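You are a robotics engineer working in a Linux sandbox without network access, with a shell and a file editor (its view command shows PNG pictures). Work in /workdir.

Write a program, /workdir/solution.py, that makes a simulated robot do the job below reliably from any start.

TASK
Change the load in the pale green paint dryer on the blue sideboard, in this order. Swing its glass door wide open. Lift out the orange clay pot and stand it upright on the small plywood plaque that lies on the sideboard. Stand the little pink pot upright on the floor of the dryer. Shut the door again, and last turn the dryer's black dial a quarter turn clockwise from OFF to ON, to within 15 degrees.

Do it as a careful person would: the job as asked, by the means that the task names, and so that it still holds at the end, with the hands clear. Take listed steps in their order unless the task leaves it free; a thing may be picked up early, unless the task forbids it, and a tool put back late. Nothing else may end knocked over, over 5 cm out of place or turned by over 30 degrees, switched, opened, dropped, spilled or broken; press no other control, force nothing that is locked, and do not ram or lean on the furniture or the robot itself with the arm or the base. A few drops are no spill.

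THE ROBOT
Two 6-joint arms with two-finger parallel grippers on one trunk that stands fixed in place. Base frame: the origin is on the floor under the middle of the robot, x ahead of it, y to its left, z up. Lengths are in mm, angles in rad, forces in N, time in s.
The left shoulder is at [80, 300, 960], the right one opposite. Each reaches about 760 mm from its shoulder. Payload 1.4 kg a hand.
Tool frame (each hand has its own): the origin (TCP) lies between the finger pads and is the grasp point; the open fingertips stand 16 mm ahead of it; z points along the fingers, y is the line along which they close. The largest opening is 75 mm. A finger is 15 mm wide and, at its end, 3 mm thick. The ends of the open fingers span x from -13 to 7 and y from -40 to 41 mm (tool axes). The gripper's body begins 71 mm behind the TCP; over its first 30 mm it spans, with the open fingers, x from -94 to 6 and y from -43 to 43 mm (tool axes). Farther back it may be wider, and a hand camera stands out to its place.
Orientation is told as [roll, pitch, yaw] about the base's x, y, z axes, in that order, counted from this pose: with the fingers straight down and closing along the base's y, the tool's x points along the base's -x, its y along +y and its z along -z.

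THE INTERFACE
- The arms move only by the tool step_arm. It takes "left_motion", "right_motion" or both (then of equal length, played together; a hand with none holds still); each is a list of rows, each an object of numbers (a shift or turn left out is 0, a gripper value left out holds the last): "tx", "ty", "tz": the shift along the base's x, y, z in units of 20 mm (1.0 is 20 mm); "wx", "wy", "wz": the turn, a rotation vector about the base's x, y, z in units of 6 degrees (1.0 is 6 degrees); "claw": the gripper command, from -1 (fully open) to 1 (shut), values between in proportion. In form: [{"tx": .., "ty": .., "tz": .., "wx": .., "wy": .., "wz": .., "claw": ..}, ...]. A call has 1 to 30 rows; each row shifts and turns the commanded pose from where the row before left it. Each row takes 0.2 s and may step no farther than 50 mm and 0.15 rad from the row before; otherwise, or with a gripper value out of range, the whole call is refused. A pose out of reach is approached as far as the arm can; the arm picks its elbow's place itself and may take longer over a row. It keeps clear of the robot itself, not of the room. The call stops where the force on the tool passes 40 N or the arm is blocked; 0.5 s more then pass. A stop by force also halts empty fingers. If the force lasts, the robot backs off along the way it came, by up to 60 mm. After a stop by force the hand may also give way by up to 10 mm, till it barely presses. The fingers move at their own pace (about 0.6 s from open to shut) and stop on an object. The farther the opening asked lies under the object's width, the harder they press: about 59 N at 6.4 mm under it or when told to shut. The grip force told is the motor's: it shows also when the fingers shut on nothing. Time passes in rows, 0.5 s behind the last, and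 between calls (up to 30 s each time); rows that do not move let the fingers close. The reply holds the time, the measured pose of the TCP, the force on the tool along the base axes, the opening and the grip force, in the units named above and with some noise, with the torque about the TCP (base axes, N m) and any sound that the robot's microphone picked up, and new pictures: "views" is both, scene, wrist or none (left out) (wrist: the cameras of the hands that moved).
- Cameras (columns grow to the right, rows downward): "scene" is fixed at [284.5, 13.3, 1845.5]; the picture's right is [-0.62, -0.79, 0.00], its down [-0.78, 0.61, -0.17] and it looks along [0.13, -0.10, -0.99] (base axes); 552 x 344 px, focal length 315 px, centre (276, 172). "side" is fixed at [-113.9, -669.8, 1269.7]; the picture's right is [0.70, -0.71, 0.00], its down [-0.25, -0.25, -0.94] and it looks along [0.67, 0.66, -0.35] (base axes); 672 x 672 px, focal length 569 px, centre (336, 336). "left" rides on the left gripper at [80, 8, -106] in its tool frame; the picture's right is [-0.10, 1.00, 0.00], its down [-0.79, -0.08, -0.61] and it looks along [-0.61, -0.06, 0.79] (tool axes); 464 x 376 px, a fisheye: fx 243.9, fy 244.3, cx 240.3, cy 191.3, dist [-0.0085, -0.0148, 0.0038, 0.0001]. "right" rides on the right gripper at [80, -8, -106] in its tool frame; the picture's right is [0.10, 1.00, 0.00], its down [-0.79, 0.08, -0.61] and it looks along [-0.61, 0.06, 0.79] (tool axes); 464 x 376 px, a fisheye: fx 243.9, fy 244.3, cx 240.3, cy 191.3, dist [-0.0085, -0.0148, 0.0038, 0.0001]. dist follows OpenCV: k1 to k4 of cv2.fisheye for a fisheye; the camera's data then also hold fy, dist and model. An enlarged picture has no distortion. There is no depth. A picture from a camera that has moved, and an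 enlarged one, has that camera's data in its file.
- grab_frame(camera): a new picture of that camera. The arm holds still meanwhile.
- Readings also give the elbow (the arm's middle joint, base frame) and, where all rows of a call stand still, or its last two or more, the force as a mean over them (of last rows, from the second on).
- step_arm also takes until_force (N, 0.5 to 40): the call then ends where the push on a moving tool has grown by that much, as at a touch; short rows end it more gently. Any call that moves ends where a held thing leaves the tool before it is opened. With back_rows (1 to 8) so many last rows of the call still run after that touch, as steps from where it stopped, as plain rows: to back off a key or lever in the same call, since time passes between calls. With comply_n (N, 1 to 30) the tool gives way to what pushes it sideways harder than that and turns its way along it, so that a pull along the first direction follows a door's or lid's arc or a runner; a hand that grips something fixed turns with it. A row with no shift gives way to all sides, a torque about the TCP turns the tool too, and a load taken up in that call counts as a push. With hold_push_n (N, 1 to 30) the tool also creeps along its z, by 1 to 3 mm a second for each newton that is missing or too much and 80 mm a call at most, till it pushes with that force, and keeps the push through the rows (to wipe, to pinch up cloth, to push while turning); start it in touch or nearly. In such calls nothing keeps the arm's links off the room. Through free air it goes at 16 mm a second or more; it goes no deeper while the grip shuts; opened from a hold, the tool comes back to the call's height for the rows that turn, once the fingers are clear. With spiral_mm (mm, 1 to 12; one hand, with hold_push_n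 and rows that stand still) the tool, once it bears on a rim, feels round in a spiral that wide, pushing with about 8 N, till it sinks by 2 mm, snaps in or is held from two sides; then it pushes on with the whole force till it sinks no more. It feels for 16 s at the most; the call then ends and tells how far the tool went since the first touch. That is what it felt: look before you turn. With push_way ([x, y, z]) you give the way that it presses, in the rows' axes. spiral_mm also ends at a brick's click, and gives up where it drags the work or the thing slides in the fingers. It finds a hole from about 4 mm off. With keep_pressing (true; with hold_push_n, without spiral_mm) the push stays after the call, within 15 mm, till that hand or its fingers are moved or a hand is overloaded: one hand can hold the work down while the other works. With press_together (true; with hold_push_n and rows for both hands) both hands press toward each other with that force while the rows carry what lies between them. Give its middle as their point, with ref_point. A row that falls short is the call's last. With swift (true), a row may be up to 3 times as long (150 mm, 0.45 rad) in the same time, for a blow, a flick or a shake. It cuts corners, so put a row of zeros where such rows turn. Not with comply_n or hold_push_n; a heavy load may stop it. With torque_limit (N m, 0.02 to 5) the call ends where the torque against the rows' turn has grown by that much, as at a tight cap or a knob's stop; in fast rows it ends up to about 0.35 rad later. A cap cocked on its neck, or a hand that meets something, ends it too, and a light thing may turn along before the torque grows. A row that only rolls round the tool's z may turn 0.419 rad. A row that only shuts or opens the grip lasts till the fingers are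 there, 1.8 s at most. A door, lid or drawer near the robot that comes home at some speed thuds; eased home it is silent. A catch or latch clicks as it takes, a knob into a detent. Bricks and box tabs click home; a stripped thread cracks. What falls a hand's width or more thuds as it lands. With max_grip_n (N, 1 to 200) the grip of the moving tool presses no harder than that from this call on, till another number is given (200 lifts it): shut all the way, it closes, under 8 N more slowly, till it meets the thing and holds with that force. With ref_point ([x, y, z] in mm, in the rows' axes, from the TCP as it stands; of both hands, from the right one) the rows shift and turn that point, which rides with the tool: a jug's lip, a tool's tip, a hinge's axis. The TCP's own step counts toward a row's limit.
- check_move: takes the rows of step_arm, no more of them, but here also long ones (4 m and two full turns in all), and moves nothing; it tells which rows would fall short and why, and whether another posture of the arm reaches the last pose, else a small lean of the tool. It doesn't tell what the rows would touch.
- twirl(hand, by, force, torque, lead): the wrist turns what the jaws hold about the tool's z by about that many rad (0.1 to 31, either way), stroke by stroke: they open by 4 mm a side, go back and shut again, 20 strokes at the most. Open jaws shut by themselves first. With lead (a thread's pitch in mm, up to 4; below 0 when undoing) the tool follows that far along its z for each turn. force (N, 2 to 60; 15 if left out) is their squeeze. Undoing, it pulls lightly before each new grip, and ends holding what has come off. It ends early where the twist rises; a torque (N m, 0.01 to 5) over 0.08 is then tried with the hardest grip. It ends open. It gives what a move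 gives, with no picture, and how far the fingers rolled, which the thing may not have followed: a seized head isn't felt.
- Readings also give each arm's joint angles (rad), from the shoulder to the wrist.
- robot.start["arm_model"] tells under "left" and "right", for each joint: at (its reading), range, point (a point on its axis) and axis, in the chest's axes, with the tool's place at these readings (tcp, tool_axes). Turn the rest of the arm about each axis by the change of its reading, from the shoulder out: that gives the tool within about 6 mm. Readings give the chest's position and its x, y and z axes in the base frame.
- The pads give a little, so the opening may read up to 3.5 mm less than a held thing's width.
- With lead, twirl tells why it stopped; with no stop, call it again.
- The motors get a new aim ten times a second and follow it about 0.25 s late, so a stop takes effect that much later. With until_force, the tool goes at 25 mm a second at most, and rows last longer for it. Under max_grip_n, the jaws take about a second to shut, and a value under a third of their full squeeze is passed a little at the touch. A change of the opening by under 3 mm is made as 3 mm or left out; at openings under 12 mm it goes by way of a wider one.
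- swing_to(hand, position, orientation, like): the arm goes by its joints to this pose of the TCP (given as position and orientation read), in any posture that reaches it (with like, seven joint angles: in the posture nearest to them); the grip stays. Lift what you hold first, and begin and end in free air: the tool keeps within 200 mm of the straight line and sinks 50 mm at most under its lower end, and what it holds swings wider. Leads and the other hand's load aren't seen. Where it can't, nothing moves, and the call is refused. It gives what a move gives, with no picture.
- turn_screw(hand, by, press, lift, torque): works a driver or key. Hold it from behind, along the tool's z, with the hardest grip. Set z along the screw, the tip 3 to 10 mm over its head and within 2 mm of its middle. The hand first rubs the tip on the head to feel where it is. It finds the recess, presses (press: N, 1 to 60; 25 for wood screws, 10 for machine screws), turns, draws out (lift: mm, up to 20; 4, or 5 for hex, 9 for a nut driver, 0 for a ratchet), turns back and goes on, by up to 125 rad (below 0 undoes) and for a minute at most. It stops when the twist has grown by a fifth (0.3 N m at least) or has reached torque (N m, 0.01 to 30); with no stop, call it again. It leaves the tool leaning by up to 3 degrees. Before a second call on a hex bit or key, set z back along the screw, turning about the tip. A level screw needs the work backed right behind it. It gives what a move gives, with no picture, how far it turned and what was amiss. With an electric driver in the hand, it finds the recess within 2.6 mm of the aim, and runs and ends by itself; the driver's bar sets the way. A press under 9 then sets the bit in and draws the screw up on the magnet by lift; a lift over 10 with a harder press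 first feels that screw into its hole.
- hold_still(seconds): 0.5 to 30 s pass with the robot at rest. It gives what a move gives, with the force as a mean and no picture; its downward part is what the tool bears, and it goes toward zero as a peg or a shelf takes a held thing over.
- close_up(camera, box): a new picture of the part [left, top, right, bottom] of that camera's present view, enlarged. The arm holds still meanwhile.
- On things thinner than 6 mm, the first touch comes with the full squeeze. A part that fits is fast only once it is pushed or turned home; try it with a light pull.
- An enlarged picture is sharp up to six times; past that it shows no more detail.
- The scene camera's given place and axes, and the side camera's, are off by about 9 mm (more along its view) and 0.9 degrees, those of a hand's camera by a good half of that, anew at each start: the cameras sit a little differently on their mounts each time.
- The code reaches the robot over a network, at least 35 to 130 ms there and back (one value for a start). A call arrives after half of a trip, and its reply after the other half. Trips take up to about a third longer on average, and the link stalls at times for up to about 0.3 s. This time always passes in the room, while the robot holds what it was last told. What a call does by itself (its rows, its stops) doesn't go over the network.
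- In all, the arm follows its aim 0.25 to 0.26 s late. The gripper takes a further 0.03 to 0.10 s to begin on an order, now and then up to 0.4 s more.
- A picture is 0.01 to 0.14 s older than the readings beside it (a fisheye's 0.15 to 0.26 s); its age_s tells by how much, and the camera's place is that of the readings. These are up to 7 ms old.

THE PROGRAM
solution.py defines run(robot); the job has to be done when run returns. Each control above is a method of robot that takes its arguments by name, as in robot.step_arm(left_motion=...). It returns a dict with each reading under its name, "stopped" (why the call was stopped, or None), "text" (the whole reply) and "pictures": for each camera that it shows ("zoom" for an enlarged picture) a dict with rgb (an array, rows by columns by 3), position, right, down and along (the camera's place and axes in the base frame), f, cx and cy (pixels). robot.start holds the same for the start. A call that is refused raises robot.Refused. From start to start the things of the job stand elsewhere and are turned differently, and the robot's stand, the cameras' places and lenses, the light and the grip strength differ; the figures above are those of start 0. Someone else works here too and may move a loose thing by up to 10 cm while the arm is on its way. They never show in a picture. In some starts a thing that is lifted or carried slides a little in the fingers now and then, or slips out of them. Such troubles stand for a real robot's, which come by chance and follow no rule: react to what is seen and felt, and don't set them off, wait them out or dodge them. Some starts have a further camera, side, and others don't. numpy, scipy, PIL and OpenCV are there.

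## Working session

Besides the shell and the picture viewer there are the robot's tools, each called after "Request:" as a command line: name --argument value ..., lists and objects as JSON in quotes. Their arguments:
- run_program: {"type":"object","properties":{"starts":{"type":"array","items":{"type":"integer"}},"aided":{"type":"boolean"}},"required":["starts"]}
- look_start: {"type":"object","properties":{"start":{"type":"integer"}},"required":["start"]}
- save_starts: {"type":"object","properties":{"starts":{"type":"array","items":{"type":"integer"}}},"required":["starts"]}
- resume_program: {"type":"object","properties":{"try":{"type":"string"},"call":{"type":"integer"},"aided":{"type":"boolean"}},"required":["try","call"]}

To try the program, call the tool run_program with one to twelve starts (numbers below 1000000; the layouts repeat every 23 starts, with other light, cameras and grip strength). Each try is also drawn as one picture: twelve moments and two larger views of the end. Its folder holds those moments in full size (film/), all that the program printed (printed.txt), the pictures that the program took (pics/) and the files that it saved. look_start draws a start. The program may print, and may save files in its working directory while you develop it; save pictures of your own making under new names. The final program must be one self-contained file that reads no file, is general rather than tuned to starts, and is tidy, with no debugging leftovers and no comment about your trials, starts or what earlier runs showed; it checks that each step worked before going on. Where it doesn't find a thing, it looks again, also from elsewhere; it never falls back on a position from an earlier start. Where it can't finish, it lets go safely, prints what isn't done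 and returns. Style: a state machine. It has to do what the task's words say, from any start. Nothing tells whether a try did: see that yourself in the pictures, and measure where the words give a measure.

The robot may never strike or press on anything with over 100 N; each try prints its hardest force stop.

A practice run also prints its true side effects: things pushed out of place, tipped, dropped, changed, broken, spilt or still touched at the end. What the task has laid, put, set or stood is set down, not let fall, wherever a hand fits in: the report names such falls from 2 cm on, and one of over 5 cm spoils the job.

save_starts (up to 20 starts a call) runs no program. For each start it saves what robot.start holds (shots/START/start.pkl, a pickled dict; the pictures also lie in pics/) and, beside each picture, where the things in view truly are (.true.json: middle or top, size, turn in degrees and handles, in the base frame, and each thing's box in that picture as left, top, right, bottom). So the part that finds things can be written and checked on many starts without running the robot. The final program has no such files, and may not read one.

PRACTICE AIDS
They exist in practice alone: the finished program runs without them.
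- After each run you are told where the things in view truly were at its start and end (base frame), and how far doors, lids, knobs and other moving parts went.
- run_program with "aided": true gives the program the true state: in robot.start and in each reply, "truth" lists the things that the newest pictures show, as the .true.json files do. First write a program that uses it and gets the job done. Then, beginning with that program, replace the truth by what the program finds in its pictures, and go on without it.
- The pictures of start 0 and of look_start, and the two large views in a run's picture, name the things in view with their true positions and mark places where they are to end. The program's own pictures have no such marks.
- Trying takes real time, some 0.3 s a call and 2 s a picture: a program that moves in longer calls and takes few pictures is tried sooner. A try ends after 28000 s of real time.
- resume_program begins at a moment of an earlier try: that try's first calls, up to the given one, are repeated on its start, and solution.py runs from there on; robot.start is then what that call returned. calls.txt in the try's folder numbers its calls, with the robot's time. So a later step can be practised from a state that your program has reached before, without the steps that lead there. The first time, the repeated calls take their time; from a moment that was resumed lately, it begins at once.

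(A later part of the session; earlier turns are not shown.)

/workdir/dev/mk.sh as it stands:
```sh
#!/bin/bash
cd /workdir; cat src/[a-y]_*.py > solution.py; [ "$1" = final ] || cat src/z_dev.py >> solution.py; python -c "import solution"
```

Request:
run_program --starts '[0,1,2,3,4,5,6,7]' --aided true

```text
start 0: the program ran to its end; ended at 237 s after 86 calls; force stops 0; side effects: none; picture: runs/042_start0/film.png
truly, at the start (base frame, mm): dryer door middle [632.0, 4.0, 906.0], turned to 0.0 degrees (shut 0.0, open 110.0); spare clay pot middle [690.0, 0.0, 848.0], turned 90.0 degrees; spare plaque middle [584.0, -412.0, 803.0], turned -54.0 degrees; painted mini pot middle [608.0, -244.0, 820.0], turned 17.0 degrees; dryer dial middle [631.0, -130.0, 880.0], turned to 0.0 degrees (shut 0.0, open 90.0)
truly, at the end (base frame, mm): dryer door middle [531.0, 141.0, 906.0], turned to 105.3 degrees (shut 0.0, open 110.0); spare clay pot middle [582.0, -412.0, 834.0], turned 98.0 degrees; spare plaque middle [584.0, -412.0, 803.0], turned -54.0 degrees; painted mini pot middle [608.0, -244.0, 820.0], turned 17.0 degrees; paint dryer top [710.0, 5.0, 820.0], turned 90.0 degrees; dryer dial middle [631.0, -130.0, 880.0], turned to 0.0 degrees (shut 0.0, open 90.0)
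truly, parts that move: dryer door turns from 0 (shut) to 110 (open) degrees: 0 at the start, 0 to 105.3 on the way, 105.3 at the end; dryer dial turns from 0 (shut) to 90 (open) degrees: 0 at the start, 0 to 0 on the way, 0 at the end; lamp start key slides from 0 (shut) to 3 (open) mm: -0 at the start, -0 to -0 on the way, -0 at the end; lamp tray slides from 0 (shut) to 115 (open) mm: 0 at the start, 0 to 0 on the way, 0 at the end; dryer fan turns from 0 (shut) to 360 (open) degrees: 0 at the start, 0 to 0 on the way, 0 at the end; left sideboard door turns from 0 (shut) to 108 (open) degrees: 0 at the start, 0 to 0 on the way, 0 at the end; top sideboard drawer slides from 0 (shut) to 348 (open) mm: 0 at the start, 0 to 0 on the way, 0 at the end; kitchen scale tare button slides from 0 (shut) to 2 (open) mm: -0 at the start, -0 to -0 on the way, -0 at the end
[24 60s] take left orange pot [48.5  0.2 20.3] 1254/y-22/p20/h43/r0/a0/s14
[39 118s] MOVED orange pot [50.  0. 20.] [ 91. -38.  20.] hand [-54.6  20.4  89.3]
[39 118s] HARNESS [ 95.  -42.1  20. ] [ 91. -38.  20.]
[39 118s] take right orange pot [50.  0. 20.] 247/y6/p27/h28/r0/a4/s0
[43 134s] take left orange pot [ 91.4 -37.8  19.9] 1069/y-22/p20/h43/r0/a0/s14
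[60 176s] MOVED orange pot [ 91. -38.  20.] [41.  9. 20.] hand [-115.1    9.    93.6]
[60 176s] take right orange pot [41.6  8.2 19.7] 100/y2/p30/h28/r0/a4/s-0
[73 207s] SLID orange pot [ 2.1 -0.4 -4.5 -0.  -0.3 -0. ] err [-2.3 -0.4  2.4]
Not done: stand the pink pot in the dryer, shut the door, turn the dial
calls 87 time 236.9

start 1: the program ran to its end; ended at 230 s after 97 calls; force stops 0; side effects: none; picture: runs/042_start1/film.png
truly, at the start (base frame, mm): dryer door middle [582.0, 104.0, 906.0], turned to 0.0 degrees (shut 0.0, open 110.0); spare clay pot middle [640.0, 100.0, 848.0], turned 90.0 degrees; spare plaque middle [549.0, -364.0, 803.0], turned 60.0 degrees; painted mini pot middle [583.0, -175.0, 820.0], turned -158.0 degrees; paint dryer top [660.0, 105.0, 820.0], turned 90.0 degrees; dryer dial middle [581.0, -30.0, 880.0], turned to 0.0 degrees (shut 0.0, open 90.0)
truly, at the end (base frame, mm): dryer door middle [484.0, 249.0, 906.0], turned to 110.0 degrees (shut 0.0, open 110.0); spare clay pot middle [544.0, -367.0, 834.0], turned 94.0 degrees; spare plaque middle [549.0, -364.0, 803.0], turned 61.0 degrees; painted mini pot middle [583.0, -175.0, 820.0], turned -158.0 degrees; paint dryer top [660.0, 105.0, 820.0], turned 90.0 degrees; dryer dial middle [581.0, -30.0, 880.0], turned to 0.0 degrees (shut 0.0, open 90.0); lamp start key middle [680.0, -380.0, 902.0], slid to -0.0 (shut 0.0, open 3.0); lamp tray middle [677.0, -330.0, 821.0], slid to 0.0 (shut 0.0, open 115.0)
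truly, parts that move: dryer door turns from 0 (shut) to 110 (open) degrees: 0 at the start, 0 to 110 on the way, 110 at the end; dryer dial turns from 0 (shut) to 90 (open) degrees: 0 at the start, 0 to 0 on the way, 0 at the end; lamp start key slides from 0 (shut) to 3 (open) mm: -0 at the start, -0 to -0 on the way, -0 at the end; lamp tray slides from 0 (shut) to 115 (open) mm: 0 at the start, 0 to 0 on the way, 0 at the end; dryer fan turns from 0 (shut) to 360 (open) degrees: 0 at the start, 0 to 0 on the way, 0 at the end; left sideboard door turns from 0 (shut) to 108 (open) degrees: 0 at the start, 0 to 0 on the way, 0 at the end; top sideboard drawer slides from 0 (shut) to 348 (open) mm: 0 at the start, 0 to 0 on the way, 0 at the end; kitchen scale tare button slides from 0 (shut) to 2 (open) mm: -0 at the start, -0 to -0 on the way, -0 at the end
[24 58s] take left orange pot [53.2 -0.6 19. ] 2359/y-28/p20/h43/r0/a0/s23
[41 118s] MOVED orange pot [50.  0. 20.] [ 87. -52.  20.] hand [-60.4  20.7  95.3]
[41 118s] HARNESS [ 91.  -54.4  20. ] [ 87. -52.  20.]
[41 118s] take left orange pot [50.  0. 20.] 247/y-4/p27/h28/r0/a4/s0
[44 126s] take left orange pot [ 92.7 -54.3  20.6] 2454/y-27/p20/h43/r0/a0/s23
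[71 171s] MOVED orange pot [ 87. -52.  20.] [38.  6. 20.] hand [-125.8    2.2  103.1]
[71 171s] take right orange pot [40.3  5.8 19.8] 177/y15/p30/h28/r0/a4/s-0
[88 211s] SLID orange pot [-1.9  0.4  1.   0.  -3.1 -0. ] err [4.5 1.  3.9]
Not done: stand the pink pot in the dryer, shut the door, turn the dial
calls 98 time 230.3

start 2: the program ran to its end; ended at 239 s after 117 calls; force stops 0; side effects: none; picture: runs/042_start2/film.png
truly, at the start (base frame, mm): dryer door middle [632.0, 104.0, 906.0], turned to 0.0 degrees (shut 0.0, open 110.0); spare clay pot middle [690.0, 100.0, 848.0], turned 90.0 degrees; spare plaque middle [592.0, -402.0, 803.0], turned 117.0 degrees; painted mini pot middle [715.0, -142.0, 820.0], turned -127.0 degrees; paint dryer top [710.0, 105.0, 820.0], turned 90.0 degrees; dryer dial middle [631.0, -30.0, 880.0], turned to 0.0 degrees (shut 0.0, open 90.0); lamp tray middle [727.0, -330.0, 821.0], slid to 0.0 (shut 0.0, open 115.0); lamp start key middle [730.0, -380.0, 902.0], slid to -0.0 (shut 0.0, open 3.0); UV resin lamp middle [760.0, -330.0, 850.0], turned -90.0 degrees; kitchen scale tare button middle [584.0, -675.0, 819.0], slid to -0.0 (shut 0.0, open 2.0); top sideboard drawer middle [698.0, -450.0, 628.0], slid to 0.0 (shut 0.0, open 348.0); kitchen scale middle [670.0, -620.0, 809.0], turned -90.0 degrees
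truly, at the end (base frame, mm): dryer door middle [530.0, 239.0, 906.0], turned to 104.3 degrees (shut 0.0, open 110.0); spare clay pot middle [592.0, -403.0, 834.0], turned 49.0 degrees; spare plaque middle [592.0, -402.0, 803.0], turned 117.0 degrees; painted mini pot middle [715.0, -142.0, 820.0], turned -127.0 degrees; paint dryer top [710.0, 105.0, 820.0], turned 90.0 degrees; dryer dial middle [631.0, -30.0, 880.0], turned to 0.0 degrees (shut 0.0, open 90.0)
truly, parts that move: dryer door turns from 0 (shut) to 110 (open) degrees: 0 at the start, 0 to 104.3 on the way, 104.3 at the end; dryer dial turns from 0 (shut) to 90 (open) degrees: 0 at the start, 0 to 0 on the way, 0 at the end; lamp tray slides from 0 (shut) to 115 (open) mm: 0 at the start, 0 to 0 on the way, 0 at the end; lamp start key slides from 0 (shut) to 3 (open) mm: -0 at the start, -0 to -0 on the way, -0 at the end; kitchen scale tare button slides from 0 (shut) to 2 (open) mm: -0 at the start, -0 to -0 on the way, -0 at the end; top sideboard drawer slides from 0 (shut) to 348 (open) mm: 0 at the start, 0 to 0 on the way, 0 at the end; dryer fan turns from 0 (shut) to 360 (open) degrees: 0 at the start, 0 to 0 on the way, -0 at the end; left sideboard door turns from 0 (shut) to 108 (open) degrees: 0 at the start, 0 to 0 on the way, 0 at the end
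[24 58s] take left orange pot [52.3 -0.5 19.4] 1437/y-20/p20/h43/r0/a0/s19
[40 88s] MOVED orange pot [50.  0. 20.] [ 96. -40.  20.] hand [-53.7  12.9  95.4]
[40 88s] HARNESS [ 99.2 -41.6  20. ] [ 96. -40.  20.]
[40 88s] take left orange pot [50.  0. 20.] 247/y-3/p27/h28/r0/a4/s0
[43 95s] take left orange pot [ 97.5 -40.5  20. ] 1268/y-25/p20/h43/r0/a0/s19
[73 143s] MOVED orange pot [ 96. -40.  20.] [42.  5. 20.] hand [-118.4   -3.5  103.7]
[73 143s] take left orange pot [42.2  4.7 19.7] 108/y2/p30/h28/r0/a4/s-0
[92 174s] take right orange pot [-56.9 -19.5  -0.2] 13/y31/p37/h29/r0/a4/s0
Not done: stand the pink pot in the dryer, shut the door, turn the dial
calls 118 time 238.7

start 3: the program ran to its end; ended at 255 s after 100 calls; force stops 0; side effects: none; picture: runs/042_start3/film.png
truly, at the start (base frame, mm): dryer door middle [632.0, 4.0, 906.0], turned to 0.0 degrees (shut 0.0, open 110.0); spare clay pot middle [690.0, 0.0, 848.0], turned 90.0 degrees; spare plaque middle [584.0, -489.0, 803.0], turned 13.0 degrees; painted mini pot middle [628.0, -282.0, 820.0], turned 143.0 degrees; dryer dial middle [631.0, -130.0, 880.0], turned to 0.0 degrees (shut 0.0, open 90.0)
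truly, at the end (base frame, mm): dryer door middle [530.0, 142.0, 906.0], turned to 106.5 degrees (shut 0.0, open 110.0); spare clay pot middle [582.0, -491.0, 834.0], turned 85.0 degrees; spare plaque middle [584.0, -489.0, 803.0], turned 13.0 degrees; painted mini pot middle [628.0, -282.0, 820.0], turned 143.0 degrees; paint dryer top [709.0, 5.0, 820.0], turned 90.0 degrees; dryer dial middle [631.0, -130.0, 880.0], turned to 0.0 degrees (shut 0.0, open 90.0)
truly, parts that move: dryer door turns from 0 (shut) to 110 (open) degrees: 0 at the start, 0 to 106.5 on the way, 106.5 at the end; dryer dial turns from 0 (shut) to 90 (open) degrees: 0 at the start, 0 to 0 on the way, 0 at the end; lamp start key slides from 0 (shut) to 3 (open) mm: -0 at the start, -0 to -0 on the way, -0 at the end; lamp tray slides from 0 (shut) to 115 (open) mm: 0 at the start, 0 to 0 on the way, 0 at the end; dryer fan turns from 0 (shut) to 360 (open) degrees: 0 at the start, 0 to 0 on the way, 0 at the end; left sideboard door turns from 0 (shut) to 108 (open) degrees: 0 at the start, 0 to 0 on the way, 0 at the end; top sideboard drawer slides from 0 (shut) to 348 (open) mm: 0 at the start, 0 to 0 on the way, 0 at the end; dial turns from 0 (shut) to 355 (open) degrees: 0 at the start, 0 to 0 on the way, 0 at the end
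[24 61s] take left orange pot [50.4  0.  19.4] 1912/y-22/p17/h48/r0/a0/s19
[41 120s] MOVED orange pot [49.  0. 20.] [ 92. -35.  20.] hand [-57.8  24.2  94.7]
[41 120s] HARNESS [ 94.7 -40.2  20. ] [ 92. -35.  20.]
[41 120s] take right orange pot [50.  0. 20.] 248/y5/p27/h28/r0/a4/s0
[45 135s] take left orange pot [ 91.1 -34.9  20.3] 1375/y-27/p20/h43/r0/a0/s19
[72 190s] MOVED orange pot [ 92. -35.  20.] [45.  8. 20.] hand [-118.7    5.7   99.6]
[72 190s] take right orange pot [42.5  7.9 19.8] 144/y11/p30/h28/r0/a4/s-0
Not done: stand the pink pot in the dryer, shut the door, turn the dial
calls 101 time 255.2

start 4: the program ran to its end; ended at 254 s after 103 calls; force stops 0; side effects: none; picture: runs/042_start4/film.png
truly, at the start (base frame, mm): dryer door middle [632.0, 4.0, 906.0], turned to 0.0 degrees (shut 0.0, open 110.0); spare clay pot middle [690.0, 0.0, 848.0], turned 90.0 degrees; spare plaque middle [617.0, -436.0, 803.0], turned 60.0 degrees; painted mini pot middle [617.0, -229.0, 820.0], turned 70.0 degrees; paint dryer top [710.0, 5.0, 820.0], turned 90.0 degrees; dryer dial middle [631.0, -130.0, 880.0], turned to 0.0 degrees (shut 0.0, open 90.0)
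truly, at the end (base frame, mm): dryer door middle [534.0, 150.0, 906.0], turned to 110.0 degrees (shut 0.0, open 110.0); spare clay pot middle [609.0, -436.0, 834.0], turned 100.0 degrees; spare plaque middle [617.0, -436.0, 803.0], turned 60.0 degrees; painted mini pot middle [617.0, -229.0, 820.0], turned 70.0 degrees; paint dryer top [710.0, 5.0, 820.0], turned 90.0 degrees; dryer dial middle [631.0, -130.0, 880.0], turned to 0.0 degrees (shut 0.0, open 90.0)
truly, parts that move: dryer door turns from 0 (shut) to 110 (open) degrees: 0 at the start, 0 to 110 on the way, 110 at the end; dryer dial turns from 0 (shut) to 90 (open) degrees: 0 at the start, 0 to 0 on the way, 0 at the end; lamp start key slides from 0 (shut) to 3 (open) mm: -0 at the start, -0 to -0 on the way, -0 at the end; lamp tray slides from 0 (shut) to 115 (open) mm: 0 at the start, 0 to 0 on the way, 0 at the end; dryer fan turns from 0 (shut) to 360 (open) degrees: 0 at the start, 0 to 0 on the way, -0 at the end; left sideboard door turns from 0 (shut) to 108 (open) degrees: 0 at the start, 0 to 0 on the way, 0 at the end; top sideboard drawer slides from 0 (shut) to 348 (open) mm: 0 at the start, 0 to 0 on the way, 0 at the end; kitchen scale tare button slides from 0 (shut) to 2 (open) mm: -0 at the start, -0 to -0 on the way, -0 at the end
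[24 60s] take left orange pot [51.7  0.1 19.1] 693/y-29/p24/h36/r0/a0/s14
[39 117s] MOVED orange pot [50.  0. 20.] [ 66. -44.  20.] hand [-72.1  28.   82.1]
[39 117s] HARNESS [ 68.  -44.4  20. ] [ 66. -44.  20.]
[39 117s] take right orange pot [50.  0. 20.] 247/y1/p27/h28/r0/a4/s0
[43 132s] take left orange pot [ 68.3 -44.7  19.2] 713/y-28/p24/h36/r0/a0/s14
[77 193s] MOVED orange pot [ 66. -44.  20.] [40.  6. 20.] hand [-115.5    5.2   93.8]
[77 193s] take right orange pot [41.   5.3 19.6] 93/y2/p30/h28/r0/a4/s-0
[88 221s] SLID orange pot [ 1.6 -0.4 -3.9  0.  -0.6 -0. ] err [-2.9 -1.1  0.8]
[92 232s] SLID orange pot [-2.8  1.   3.   0.  -3.7 -0. ] err [ 4.4 -1.2  2.5]
Not done: stand the pink pot in the dryer, shut the door, turn the dial
calls 104 time 253.8

start 5: the program ran to its end; ended at 221 s after 91 calls; force stops 0; side effects: none; picture: runs/042_start5/film.png
truly, at the start (base frame, mm): dryer door middle [632.0, 54.0, 906.0], turned to 0.0 degrees (shut 0.0, open 110.0); spare clay pot middle [690.0, 50.0, 848.0], turned 90.0 degrees; spare plaque middle [608.0, -329.0, 803.0], turned 101.0 degrees; painted mini pot middle [731.0, -181.0, 820.0], turned -154.0 degrees; paint dryer top [710.0, 55.0, 820.0], turned 90.0 degrees; dryer dial middle [631.0, -80.0, 880.0], turned to 0.0 degrees (shut 0.0, open 90.0)
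truly, at the end (base frame, mm): dryer door middle [535.0, 200.0, 906.0], turned to 109.6 degrees (shut 0.0, open 110.0); spare clay pot middle [609.0, -331.0, 834.0], turned 60.0 degrees; spare plaque middle [608.0, -329.0, 803.0], turned 101.0 degrees; painted mini pot middle [731.0, -181.0, 820.0], turned -154.0 degrees; paint dryer top [711.0, 55.0, 820.0], turned 90.0 degrees; dryer dial middle [631.0, -79.0, 880.0], turned to 0.0 degrees (shut 0.0, open 90.0)
truly, parts that move: dryer door turns from 0 (shut) to 110 (open) degrees: 0 at the start, 0 to 110 on the way, 109.6 at the end; dryer dial turns from 0 (shut) to 90 (open) degrees: 0 at the start, 0 to 0 on the way, 0 at the end; lamp start key slides from 0 (shut) to 3 (open) mm: -0 at the start, -0 to -0 on the way, -0 at the end; lamp tray slides from 0 (shut) to 115 (open) mm: 0 at the start, 0 to 0 on the way, 0 at the end; dryer fan turns from 0 (shut) to 360 (open) degrees: 0 at the start, 0 to 0.1 on the way, 0.1 at the end; left sideboard door turns from 0 (shut) to 108 (open) degrees: 0 at the start, 0 to 0 on the way, 0 at the end; top sideboard drawer slides from 0 (shut) to 348 (open) mm: 0 at the start, 0 to 0 on the way, 0 at the end
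[24 60s] take left orange pot [54.  -0.4 18.6] 373/y-30/p24/h36/r0/a0/s14
[42 120s] MOVED orange pot [51.  0. 20.] [ 50. -43.  20.] hand [-84.8  33.3  87.5]
[42 120s] HARNESS [ 52.5 -43.4  20. ] [ 50. -43.  20.]
[42 120s] take left orange pot [50.  0. 20.] 248/y-1/p27/h28/r0/a4/s0
[45 127s] MOVED orange pot [ 50. -43.  20.] [84. 33. 20.] hand [-28.    4.3 103.4]
[45 127s] take left orange pot [85.7 33.  19.8] 466/y12/p24/h36/r0/a0/s8
[61 158s] MOVED orange pot [84. 33. 20.] [40.  9. 20.] hand [-114.9   13.1   86.1]
[61 158s] take right orange pot [40.1  8.3 19.6] 270/y15/p27/h28/r0/a4/s0
[82 205s] SLID orange pot [ 4.5 -1.7 -3.3 -0.  -2.4  0. ] err [-2.6 -4.3 -1.3]
[84 207s] SLID orange pot [-4.5  1.6  3.8  0.   1.7 -0. ] err [ 2.  -2.5  0.7]
Not done: stand the pink pot in the dryer, shut the door, turn the dial
calls 92 time 221.4

start 6: the program ran to its end; ended at 250 s after 106 calls; force stops 0; side effects: none; picture: runs/042_start6/film.png
truly, at the start (base frame, mm): dryer door middle [632.0, 54.0, 906.0], turned to 0.0 degrees (shut 0.0, open 110.0); spare clay pot middle [690.0, 50.0, 848.0], turned 90.0 degrees; spare plaque middle [617.0, -381.0, 803.0], turned -38.0 degrees; painted mini pot middle [675.0, -198.0, 820.0], turned 9.0 degrees; paint dryer top [710.0, 55.0, 820.0], turned 90.0 degrees; dryer dial middle [631.0, -80.0, 880.0], turned to 0.0 degrees (shut 0.0, open 90.0)
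truly, at the end (base frame, mm): dryer door middle [534.0, 200.0, 906.0], turned to 109.9 degrees (shut 0.0, open 110.0); spare clay pot middle [616.0, -381.0, 834.0], turned -7.0 degrees; spare plaque middle [617.0, -381.0, 803.0], turned -38.0 degrees; painted mini pot middle [675.0, -198.0, 820.0], turned 9.0 degrees; paint dryer top [710.0, 55.0, 820.0], turned 90.0 degrees; dryer dial middle [631.0, -79.0, 880.0], turned to 0.0 degrees (shut 0.0, open 90.0)
truly, parts that move: dryer door turns from 0 (shut) to 110 (open) degrees: 0 at the start, 0 to 110 on the way, 109.9 at the end; dryer dial turns from 0 (shut) to 90 (open) degrees: 0 at the start, 0 to 0 on the way, 0 at the end; lamp start key slides from 0 (shut) to 3 (open) mm: -0 at the start, -0 to -0 on the way, -0 at the end; lamp tray slides from 0 (shut) to 115 (open) mm: 0 at the start, 0 to 0 on the way, 0 at the end; dryer fan turns from 0 (shut) to 360 (open) degrees: 0 at the start, 0 to 0 on the way, 0 at the end; left sideboard door turns from 0 (shut) to 108 (open) degrees: 0 at the start, 0 to 0 on the way, 0 at the end; top sideboard drawer slides from 0 (shut) to 348 (open) mm: 0 at the start, 0 to 0 on the way, 0 at the end; dial turns from 0 (shut) to 355 (open) degrees: 0 at the start, 0 to 0 on the way, 0 at the end
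[27 64s] take left orange pot [49.5 -0.  19.9] 1705/y-30/p20/h43/r0/a0/s19
[32 102s] MOVED orange pot [50.  0. 20.] [78. 63. 20.] hand [-14.4  33.   64.4]
[32 102s] HARNESS [ 80.5 -53.7  20. ] [78. 63. 20.]
[32 102s] take left orange pot [50.  0. 20.] 249/y-2/p27/h28/r0/a4/s0
[35 110s] take left orange pot [82.  63.4 19.6] 2359/y29/p17/h48/r0/a0/s19
[62 155s] MOVED orange pot [78. 63. 20.] [35.  4. 20.] hand [-123.1   10.   104.3]
[62 155s] take left orange pot [39.1  3.6 19.6] 74/y-2/p30/h28/r0/a4/s-0
[81 188s] take right orange pot [-56.5 -16.8  -0.2] 11/y32/p37/h29/r0/a4/s0
Not done: stand the pink pot in the dryer, shut the door, turn the dial
calls 107 time 250.0

start 7: the program ran to its end; ended at 154 s after 53 calls; force stops 0; side effects: none; picture: runs/042_start7/film.png
truly, at the start (base frame, mm): dryer door middle [632.0, 54.0, 906.0], turned to 0.0 degrees (shut 0.0, open 110.0); spare clay pot middle [690.0, 50.0, 848.0], turned 90.0 degrees; spare plaque middle [574.0, -340.0, 803.0], turned 102.0 degrees; painted mini pot middle [572.0, -230.0, 820.0], turned 29.0 degrees; paint dryer top [710.0, 55.0, 820.0], turned 90.0 degrees; dryer dial middle [631.0, -80.0, 880.0], turned to 0.0 degrees (shut 0.0, open 90.0)
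truly, at the end (base frame, mm): dryer door middle [534.0, 200.0, 906.0], turned to 110.0 degrees (shut 0.0, open 110.0); spare clay pot middle [570.0, -342.0, 834.0], turned 75.0 degrees; spare plaque middle [574.0, -340.0, 803.0], turned 102.0 degrees; painted mini pot middle [572.0, -230.0, 820.0], turned 29.0 degrees; paint dryer top [710.0, 55.0, 820.0], turned 90.0 degrees; dryer dial middle [631.0, -80.0, 880.0], turned to 0.0 degrees (shut 0.0, open 90.0)
truly, parts that move: dryer door turns from 0 (shut) to 110 (open) degrees: 0 at the start, 0 to 110 on the way, 110 at the end; dryer dial turns from 0 (shut) to 90 (open) degrees: 0 at the start, 0 to 0 on the way, 0 at the end; lamp start key slides from 0 (shut) to 3 (open) mm: -0 at the start, -0 to -0 on the way, -0 at the end; lamp tray slides from 0 (shut) to 115 (open) mm: 0 at the start, 0 to 0 on the way, 0 at the end; dryer fan turns from 0 (shut) to 360 (open) degrees: 0 at the start, 0 to 0 on the way, 0 at the end; left sideboard door turns from 0 (shut) to 108 (open) degrees: 0 at the start, 0 to 0 on the way, 0 at the end; top sideboard drawer slides from 0 (shut) to 348 (open) mm: 0 at the start, 0 to 0 on the way, 0 at the end; kitchen scale tare button slides from 0 (shut) to 2 (open) mm: -0 at the start, -0 to -0 on the way, -0 at the end
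[26 61s] take left orange pot [45.8  0.6 20.8] 1241/y-30/p24/h36/r0/a0/s14
[29 95s] HARNESS [ 75.3 -49.2  20. ] [50.  0. 20.]
[29 95s] take right orange pot [50.  0. 20.] 361/y9/p24/h35/r0/a4/s-0
Not done: stand the pink pot in the dryer, shut the door, turn the dial
calls 54 time 153.8
```

```bash
cd /workdir; for s in 1 4 5 6 7 0; do echo "== $s"; grep -E "look|take|HARNESS|close|MOVED" runs/042_start$s/notes.txt | sed -n '6,24p' | cut -c1-170; done
```

```text
== 1
[24 58s] look left 203 257 [-120.1   12.2  107. ] w 74.8 F [-1.4  0.3  0.7] door 103.9 103.3
[24 58s] take left orange pot [53.2 -0.6 19. ] 2359/y-28/p20/h43/r0/a0/s23
[27 92s] look left 235 281 [-99.3  69.3  90.6] w 71.6 F [-1.6 -1.6  2.4] door 103.7 110.0
[29 96s] look left 75 122 [-14.5  34.8  61.2] w 71.9 F [-2.6  1.4  1.4] door 103.5 110.0
[31 98s] look left 81 137 [10.1 18.7 62.6] w 71.9 F [-4.3  2.1  1.3] door 103.5 110.0
[33 102s] close 60.3
[41 118s] MOVED orange pot [50.  0. 20.] [ 87. -52.  20.] hand [-60.4  20.7  95.3]
[41 118s] look left 166 216 [-60.4  20.7  95.3] w 70.2 F [ 3.2 -1.9 -2.4] door 103.6 110.0
[41 118s] HARNESS [ 91.  -54.4  20. ] [ 87. -52.  20.]
[41 118s] take left orange pot [50.  0. 20.] 247/y-4/p27/h28/r0/a4/s0
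[44 126s] look left 160 207 [-25.9   7.  105.5] w 75.1 F [ 0.8 -0.3  0.8] door 103.7 110.0
[44 126s] take left orange pot [ 92.7 -54.3  20.6] 2454/y-27/p20/h43/r0/a0/s23
[47 135s] look left 151 198 [-57.5  22.   93.2] w 69.0 F [-3.7  0.5  1.6] door 103.7 110.0
[49 139s] look left 94 125 [ 23.9 -16.   65.7] w 69.0 F [-4.2  2.9  1.7] door 103.7 110.0
[51 141s] look left 80 114 [ 47.  -31.3  62.9] w 69.0 F [-5.4  2.7  1.7] door 103.7 110.0
[54 146s] close 60.3
[71 171s] MOVED orange pot [ 87. -52.  20.] [38.  6. 20.] hand [-125.8    2.2  103.1]
[71 171s] look left 237 293 [-125.8    2.2  103.1] w 75.1 F [ 3.5 -2.2 -1.4] door 103.8 110.0
[71 171s] take right orange pot [40.3  5.8 19.8] 177/y15/p30/h28/r0/a4/s-0
== 4
[24 60s] look left 218 261 [-122.    10.8  108.3] w 74.9 F [0.8 0.  2.2] door 105.7 104.9
[24 60s] take left orange pot [51.7  0.1 19.1] 693/y-29/p24/h36/r0/a0/s14
[27 94s] look left 205 242 [-93.   66.7  89.4] w 71.5 F [-1.9 -1.6  2.3] door 105.4 110.0
[29 98s] look left 82 133 [-8.4 34.8 56.1] w 71.8 F [-4.8  2.6  0.8] door 105.4 110.0
[31 100s] look left 76 121 [17.7 17.  53.6] w 71.8 F [-5.4  1.5  1.1] door 105.3 110.0
[33 104s] close 63.4
[39 117s] MOVED orange pot [50.  0. 20.] [ 66. -44.  20.] hand [-72.1  28.   82.1]
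[39 117s] look left 202 240 [-72.1  28.   82.1] w 72.3 F [ 3.6 -2.9 -1.8] door 105.3 110.0
[39 117s] HARNESS [ 68.  -44.4  20. ] [ 66. -44.  20.]
[39 117s] take right orange pot [50.  0. 20.] 247/y1/p27/h28/r0/a4/s0
[43 132s] look right 157 213 [-28.3  -2.4 101.2] w 74.9 F [-4.8 -4.2  0.5] door 105.5 110.0
[43 132s] take left orange pot [ 68.3 -44.7  19.2] 713/y-28/p24/h36/r0/a0/s14
[46 149s] look left 203 241 [-70.6  28.9  85. ] w 72.3 F [-0.2 -0.2  2. ] door 105.5 110.0
[48 153s] look left 96 121 [  8.2 -13.3  56.9] w 72.3 F [-4.6  3.3  1.2] door 105.4 110.0
[51 156s] look left 88 111 [ 33.7 -27.   54.5] w 72.3 F [-6.4  3.5  0.8] door 105.4 110.0
[54 161s] close 62.7
[77 193s] MOVED orange pot [ 66. -44.  20.] [40.  6. 20.] hand [-115.5    5.2   93.8]
[77 193s] look left 225 258 [-115.5    5.2   93.8] w 74.6 F [ 3.8 -1.8 -0.9] door 105.7 110.0
[77 193s] take right orange pot [41.   5.3 19.6] 93/y2/p30/h28/r0/a4/s-0
== 5
[24 60s] look left 213 251 [-122.    14.2  104.2] w 74.9 F [-0.2  0.8  1.4] door 106.1 105.3
[24 60s] take left orange pot [54.  -0.4 18.6] 373/y-30/p24/h36/r0/a0/s14
[27 94s] look left 221 265 [-92.3  61.4  89.6] w 74.5 F [-2.6 -3.2  3.5] door 105.9 110.0
[29 98s] look left 76 123 [-7.3 34.  54.7] w 71.8 F [-4.2  1.   0.4] door 105.8 109.8
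[31 100s] look left 91 117 [19.  20.2 55.1] w 71.8 F [-4.7  2.   1.6] door 105.7 109.6
[34 105s] close 63.0
[42 120s] MOVED orange pot [51.  0. 20.] [ 50. -43.  20.] hand [-84.8  33.3  87.5]
[42 120s] look left 248 264 [-84.8  33.3  87.5] w 71.8 F [ 3.4 -0.3 -0.9] door 105.7 109.6
[42 120s] HARNESS [ 52.5 -43.4  20. ] [ 50. -43.  20.]
[42 120s] take left orange pot [50.  0. 20.] 248/y-1/p27/h28/r0/a4/s0
[45 127s] MOVED orange pot [ 50. -43.  20.] [84. 33. 20.] hand [-28.    4.3 103.4]
[45 127s] look left 179 197 [-28.    4.3 103.4] w 74.9 F [ 0.   0.  -0.5] door 105.8 109.6
[45 127s] take left orange pot [85.7 33.  19.8] 466/y12/p24/h36/r0/a0/s8
[48 134s] look left 172 191 [-66.    2.4  82.4] w 71.8 F [-2.   1.2  0.5] door 105.9 109.6
[50 138s] look left 106 143 [22.4 16.9 58.6] w 71.8 F [-7.3  2.7  1.8] door 105.9 109.6
[52 140s] look left 57 75 [54.1 27.1 56. ] w 71.8 F [-7.9  2.6  0.5] door 105.9 109.6
[54 144s] close 63.3
[61 158s] MOVED orange pot [84. 33. 20.] [40.  9. 20.] hand [-114.9   13.1   86.1]
[61 158s] look left 228 265 [-114.9   13.1   86.1] w 74.9 F [ 4.  -1.5 -2.3] door 106.2 109.6
== 6
[27 64s] look left 220 273 [-120.3   12.7  104.7] w 75.0 F [-1.2 -0.6  2.5] door 105.1 104.4
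[27 64s] take left orange pot [49.5 -0.  19.9] 1705/y-30/p20/h43/r0/a0/s19
[30 98s] look left 238 282 [-99.   65.9  97.9] w 71.4 F [-2.6 -1.6  2.3] door 104.8 110.0
[32 102s] MOVED orange pot [50.  0. 20.] [78. 63. 20.] hand [-14.4  33.   64.4]
[32 102s] look left 70 116 [-14.4  33.   64.4] w 71.6 F [-4.8  2.   1.6] door 104.8 110.0
[32 102s] HARNESS [ 80.5 -53.7  20. ] [78. 63. 20.]
[32 102s] take left orange pot [50.  0. 20.] 249/y-2/p27/h28/r0/a4/s0
[35 110s] look left 156 203 [-25.5   2.7 100.2] w 74.5 F [-4.9  2.3 -0.1] door 104.8 110.0
[35 110s] take left orange pot [82.  63.4 19.6] 2359/y29/p17/h48/r0/a0/s19
[38 118s] look left 201 250 [-57.9 -13.4  97.5] w 71.6 F [-2.8  3.8  0.9] door 104.9 110.0
[40 122s] look left 66 119 [16.2 25.2 67.1] w 71.6 F [-5.   3.7  0.9] door 104.9 110.0
[42 124s] look left 49 91 [42.9 42.4 68.7] w 71.6 F [-7.5  3.2  1. ] door 104.9 110.0
[47 132s] close 63.2
[62 155s] MOVED orange pot [78. 63. 20.] [35.  4. 20.] hand [-123.1   10.   104.3]
[62 155s] look left 248 283 [-123.1   10.   104.3] w 75.0 F [ 3.5 -1.6 -1.8] door 105.1 109.9
[62 155s] take left orange pot [39.1  3.6 19.6] 74/y-2/p30/h28/r0/a4/s-0
[64 160s] look left 155 208 [-41.5   3.1 103.7] w 75.0 F [-4.9  2.9 -0.5] door 105.3 109.9
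[66 164s] look left 127 168 [-7.2  4.8 62.9] w 75.0 F [-5.1  3.2  0.1] door 105.4 109.9
[69 169s] close 63.6
== 7
[26 61s] look left 229 278 [-121.    11.4  106.3] w 74.9 F [-0.5  0.   1.8] door 106.0 105.5
[26 61s] take left orange pot [45.8  0.6 20.8] 1241/y-30/p24/h36/r0/a0/s14
[29 95s] look left 244 285 [-100.2   63.9   92.8] w 74.2 F [-1.8 -4.4  4.2] door 105.9 110.0
[29 95s] HARNESS [ 75.3 -49.2  20. ] [50.  0. 20.]
[29 95s] take right orange pot [50.  0. 20.] 361/y9/p24/h35/r0/a4/s-0
[32 110s] look right 182 213 [-27.1 -15.2 112.2] w 74.9 F [-5.6 -4.4 -1. ] door 105.9 110.0
[34 114s] look right 106 158 [ 4.1 -7.4 66.2] w 74.9 F [-7.  -4.6  1.2] door 105.9 110.0
[37 119s] close 63.7
[40 122s] look right 80 105 [52.5 -0.5 60.5] w 63.7 F [ 1.3  0.3 -2.1] door 105.8 110.0
[42 128s] look right 121 170 [-79.6 -25.4  40.9] w 63.7 F [ 3.4  4.1 -3.5] door 105.9 110.0
[44 133s] look right 156 192 [ -73.9 -179.8   49.4] w 63.7 F [ 3.9  2.  -2.8] door 105.9 110.0
[46 138s] look right 127 154 [ -69.  -331.7   93.8] w 63.7 F [ 3.2  0.  -1.4] door 105.8 110.0
[48 142s] look right 97 126 [ -70.6 -393.5   56.4] w 63.7 F [-3.   1.2  0.7] door 105.8 110.0
[52 150s] look right 189 225 [-144.4 -387.5  103.7] w 74.6 F [ 3.2  0.9 -1.4] door 105.8 110.0
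== 0
[24 60s] look left 215 260 [-120.6   12.3  105.4] w 74.9 F [-1.9  1.8  1.7] door 105.6 105.0
[24 60s] take left orange pot [48.5  0.2 20.3] 1254/y-22/p20/h43/r0/a0/s14
[27 94s] look left 205 248 [-101.1   60.4   91.8] w 71.8 F [-0.3 -0.7  1.3] door 105.5 105.0
[29 98s] look left 91 139 [-14.3  24.4  62.9] w 71.8 F [-4.8  2.5  1.4] door 105.5 105.0
[31 101s] look left 88 138 [17.8 13.8 63. ] w 71.8 F [-5.3  2.2  1.6] door 105.5 105.3
[33 105s] close 64.6
[39 118s] MOVED orange pot [50.  0. 20.] [ 91. -38.  20.] hand [-54.6  20.4  89.3]
[39 118s] look left 150 178 [-54.6  20.4  89.3] w 72.6 F [ 2.8 -1.2 -2.3] door 105.5 105.3
[39 118s] HARNESS [ 95.  -42.1  20. ] [ 91. -38.  20.]
[39 118s] take right orange pot [50.  0. 20.] 247/y6/p27/h28/r0/a4/s0
[43 134s] look right 162 213 [-29.1 -11.9 101.1] w 74.9 F [-4.6 -4.1  0.4] door 105.3 105.3
[43 134s] take left orange pot [ 91.4 -37.8  19.9] 1069/y-22/p20/h43/r0/a0/s14
[46 149s] look left 159 175 [-58.5  21.1  87. ] w 72.6 F [-0.1  0.5  1.8] door 105.4 105.3
[48 154s] look left 78 117 [ 25.9 -14.5  59.4] w 72.6 F [-6.   1.8  1.1] door 105.4 105.3
[50 156s] look left 91 117 [ 56.  -24.6  62.7] w 72.6 F [-7.1  3.8  1.2] door 105.3 105.3
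[52 160s] close 63.5
[60 176s] MOVED orange pot [ 91. -38.  20.] [41.  9. 20.] hand [-115.1    9.    93.6]
[60 176s] look left 247 278 [-115.1    9.    93.6] w 74.5 F [ 3.8 -3.  -1.9] door 105.3 105.3
[60 176s] take right orange pot [41.6  8.2 19.7] 100/y2/p30/h28/r0/a4/s-0
```

```bash
cd /workdir; cat src/a_base.py; cat dev/t49.py
```

```text
"""Change the load in the paint dryer and switch it on.

Job is the state machine: survey, open_door, unload, load, review, shut_door, switch_on; recover follows any
trouble, and stand_up a pot's tipping over. A pot that one hand cannot carry all the way is handed over on the
sideboard in front of the dryer.

Lengths are in mm. The site frame stands on the sideboard under the dryer's front face: x leads into the
dryer, y to the left, z up. The joints' readings are some degrees off, so each look fits the dryer's known
edges to a hand camera's picture and corrects a filter over the site's place and the joints' offsets.
"""
import copy
from collections import Counter, namedtuple
from contextlib import suppress
from functools import lru_cache
from itertools import product

import cv2
import numpy as np
from scipy import ndimage
from scipy.spatial.transform import Rotation

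X, Y, Z = np.eye(3)

# The dryer's build, in the site frame with the door shut; a box is its lowest and its highest corner.
BODY = np.array([[0, -170, 8.5], [180, 109.5, 204]])
DISPLAY = np.array([[0, -158, 132.6], [0, -102.2, 151.6]])
CAVITY = np.array([[0, -90.3, 20], [172, 100.2, 191]])
DOOR = np.array([[-9.6, -87.6, 21.2], [-3, 108.5, 192.4]])
PANE = np.array([[-9.6, -72.5, 36.5], [-3, 94.9, 176.7]])
BAR = np.array([[-44.7, -84.8, 72], [-35.3, -75.3, 138]])
HANDLE = np.array([[-46, -86, 58], [-10, -74, 152]])
HINGE = np.array([-6, 111, 0])
GRIP = np.array([-40, -80, 98])
DIAL = np.array([0, -130, 80])
DIAL_RADIUS = 17.3
KNOB = np.array([[-24, -148, 62], [0, -112, 98]])
ROUNDING = 1.4  # of the body's edges
FLOOR = 20      # the height of the dryer's floor
SLAB = 18.3     # the thickness of the sideboard's top

# Weights on red, green and blue that bring out one side of an edge.
BRIGHT = np.array([.33, .34, .33])
GREEN = np.array([-.7, 1.4, -.7])
BLUE = np.array([-.7, 0, .7])
CREAM = np.array([1, -.3, 0])
UNTINTED = np.array([.1, -1.1, 1])


class Trouble(Exception):
    """A step could not be done."""


# ---------------------------------------------------------------- geometry

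def turn(vector):
    """The matrix of a rotation vector."""
    return cv2.Rodrigues(np.asarray(vector, float))[0]


def frame(place=(0, 0, 0), axes=np.eye(3)):
    pose = np.eye(4)
    pose[:3, :3], pose[:3, 3] = axes, place
    return pose


def about(point, vector):
    """The pose of a turn about a point."""
    axes = turn(vector)
    return frame(point - axes @ point, axes)


def inverse(pose):
    return frame(-pose[:3, 3] @ pose[:3, :3], pose[:3, :3].T)


def apply(pose, points):
    return np.asarray(points) @ pose[:3, :3].T + pose[:3, 3]


def gap(start, end):
    """The shift and the rotation vector that lead from one pose to another."""
    return np.r_[end[:3, 3] - start[:3, 3], Rotation.from_matrix(end[:3, :3] @ start[:3, :3].T).as_rotvec()]


def moved(pose, step):
    """A pose after a shift and a rotation vector."""
    return frame(pose[:3, 3] + step[:3], turn(step[3:]) @ pose[:3, :3])


def aim(place, yaw, pitch):
    """A tool pose whose fingers close level and point along yaw, pitched down; both in degrees."""
    return frame(place, turn(Z * np.radians(yaw)) @ turn(Y * np.radians(pitch + 90)))


def circle(count):
    """So many points on the level unit circle."""
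    angles = np.arange(count) * 2 * np.pi / count
    return np.c_[np.cos(angles), np.sin(angles), np.zeros(count)]


def slopes(function, x, steps):
    """The numerical Jacobian of a function."""
    value = function(x)
    return np.stack([(function(x + step) - value) / step.sum() for step in np.diag(steps)], -1)


def behind(eye, points, box):
    """Which of the points a box hides from the eye."""
    span = (box[:, None] - eye) / (points - eye + 1e-9)
    enters, leaves = span.min(0).max(1), span.max(0).min(1)
    return (enters < np.minimum(leaves, 1)) & (leaves > 0)


class Chain:
    """One arm's kinematics in the base frame."""
    JOINTS = [0, 1, 3, 4, 5, 6]
    LEAST_ELBOW = .56  # a straighter arm follows its aim badly

    def __init__(self, start, side):
        model = start['arm_model'][side]
        self.rest, self.range, self.points, axes = (np.array(model[key], float)[self.JOINTS]
                                                    for key in ('at', 'range', 'point', 'axis'))
        self.range += [.03, -.03]
        self.range[2, 0] = self.LEAST_ELBOW
        self.axes = axes / np.linalg.norm(axes, axis=1)[:, None]
        self.chest = frame(start['chest position'], square(start['chest axes']))
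        self.tool = frame(model['tcp'], square(model['tool_axes']))

    def links(self, joints):
        """How the chest and each link have moved from where the model has them."""
        poses = [self.chest]
        for point, axis, angle in zip(self.points, self.axes, joints - self.rest):
            poses.append(poses[-1] @ about(point, axis * angle))
        return poses

    def forward(self, joints):
        return self.links(joints)[-1] @ self.tool

    def solve(self, pose, joints, offsets):
        """The readings at which joints with these offsets bring the tool nearest to a pose, and the miss in mm."""
        lever, (low, high) = np.array([1, 1, 1, 150, 150, 150]), self.range.T
        for _ in range(40):
            links = self.links(joints + offsets)
            tool = links[-1] @ self.tool
            error = gap(tool, pose) * lever
            axes = np.array([link[:3, :3] @ axis for link, axis in zip(links, self.axes)])
            points = np.array([apply(link, point) for link, point in zip(links, self.points)])
            jacobian = np.hstack([np.cross(axes, tool[:3, 3] - points), axes]) * lever
            for _ in range(2):
                step = np.linalg.solve(jacobian @ jacobian.T + 20 * np.eye(6), jacobian @ error)
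                jacobian[np.where(step < 0, joints <= low, joints >= high)] = 0
            if np.abs(step).max() < 2e-4:
                break
            joints = np.clip(joints + step * min(1, .4 / np.abs(step).max()), low, high)
        return joints, np.linalg.norm(error)


def square(rows):
    """The rotation nearest to three axes given as rows."""
    left, _, right = np.linalg.svd(np.array(rows, float).T)
    return left @ right


class Reading:
    """What one reply tells of one arm."""

    def __init__(self, reply, side):
        axes = Rotation.from_euler('xyz', reply[side + '_orientation']).as_matrix() @ np.diag([-1, 1, -1])
        self.pose = frame(reply[side + '_position'], axes)
        self.joints = np.array(reply[side + '_joint angles'])[Chain.JOINTS]
        self.width = reply[side + '_grip_width']
        self.force = np.array(reply[side + '_contact_force'])


import sys,cv2,numpy as np,glob
from mont import mont
run=sys.argv[1]; ims=[]
for k in sys.argv[2].split(','):
    f=glob.glob(f'../runs/{run}/pics/{int(k):03d}_*.png')[0]; im=cv2.imread(f)[::-1,::-1]; im=(255*(im/255)**.7).astype(np.uint8)
    im=cv2.resize(im,None,fx=.7,fy=.7,interpolation=cv2.INTER_AREA); cv2.putText(im,f.split('/')[-1],(3,14),0,.45,(0,255,255),1); ims.append(im)
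mont(ims,'v.png',4)
```

```bash
cd /workdir; dev/mk.sh final; awk 'length>120{print FILENAME": "FNR}' solution.py; wc -l solution.py; grep -n "pickle\|open(\|truth\|development\|harness" solution.py; python -m pyflakes solution.py 2>&1 | head; cp solution.py dev/final_v5.py; rm -rf dev/src_v10; cp -r src dev/src_v10
```

```text
1666 solution.py
979:    def open(self, width=75):
1391:            arm.open(75 if 0 < self.done < 3 else 45)
1484:        arm.open(width)
1507:            arm.open(45)
1522:        arm.open(Room.OFF_RIDGE)
1564:                arm.open(min(pot.opening, grasp.opening + 6))
1579:            arm.open(grasp.opening)
1640:        arm.open(pot.opening)
python3.13: No module named pyflakes
```

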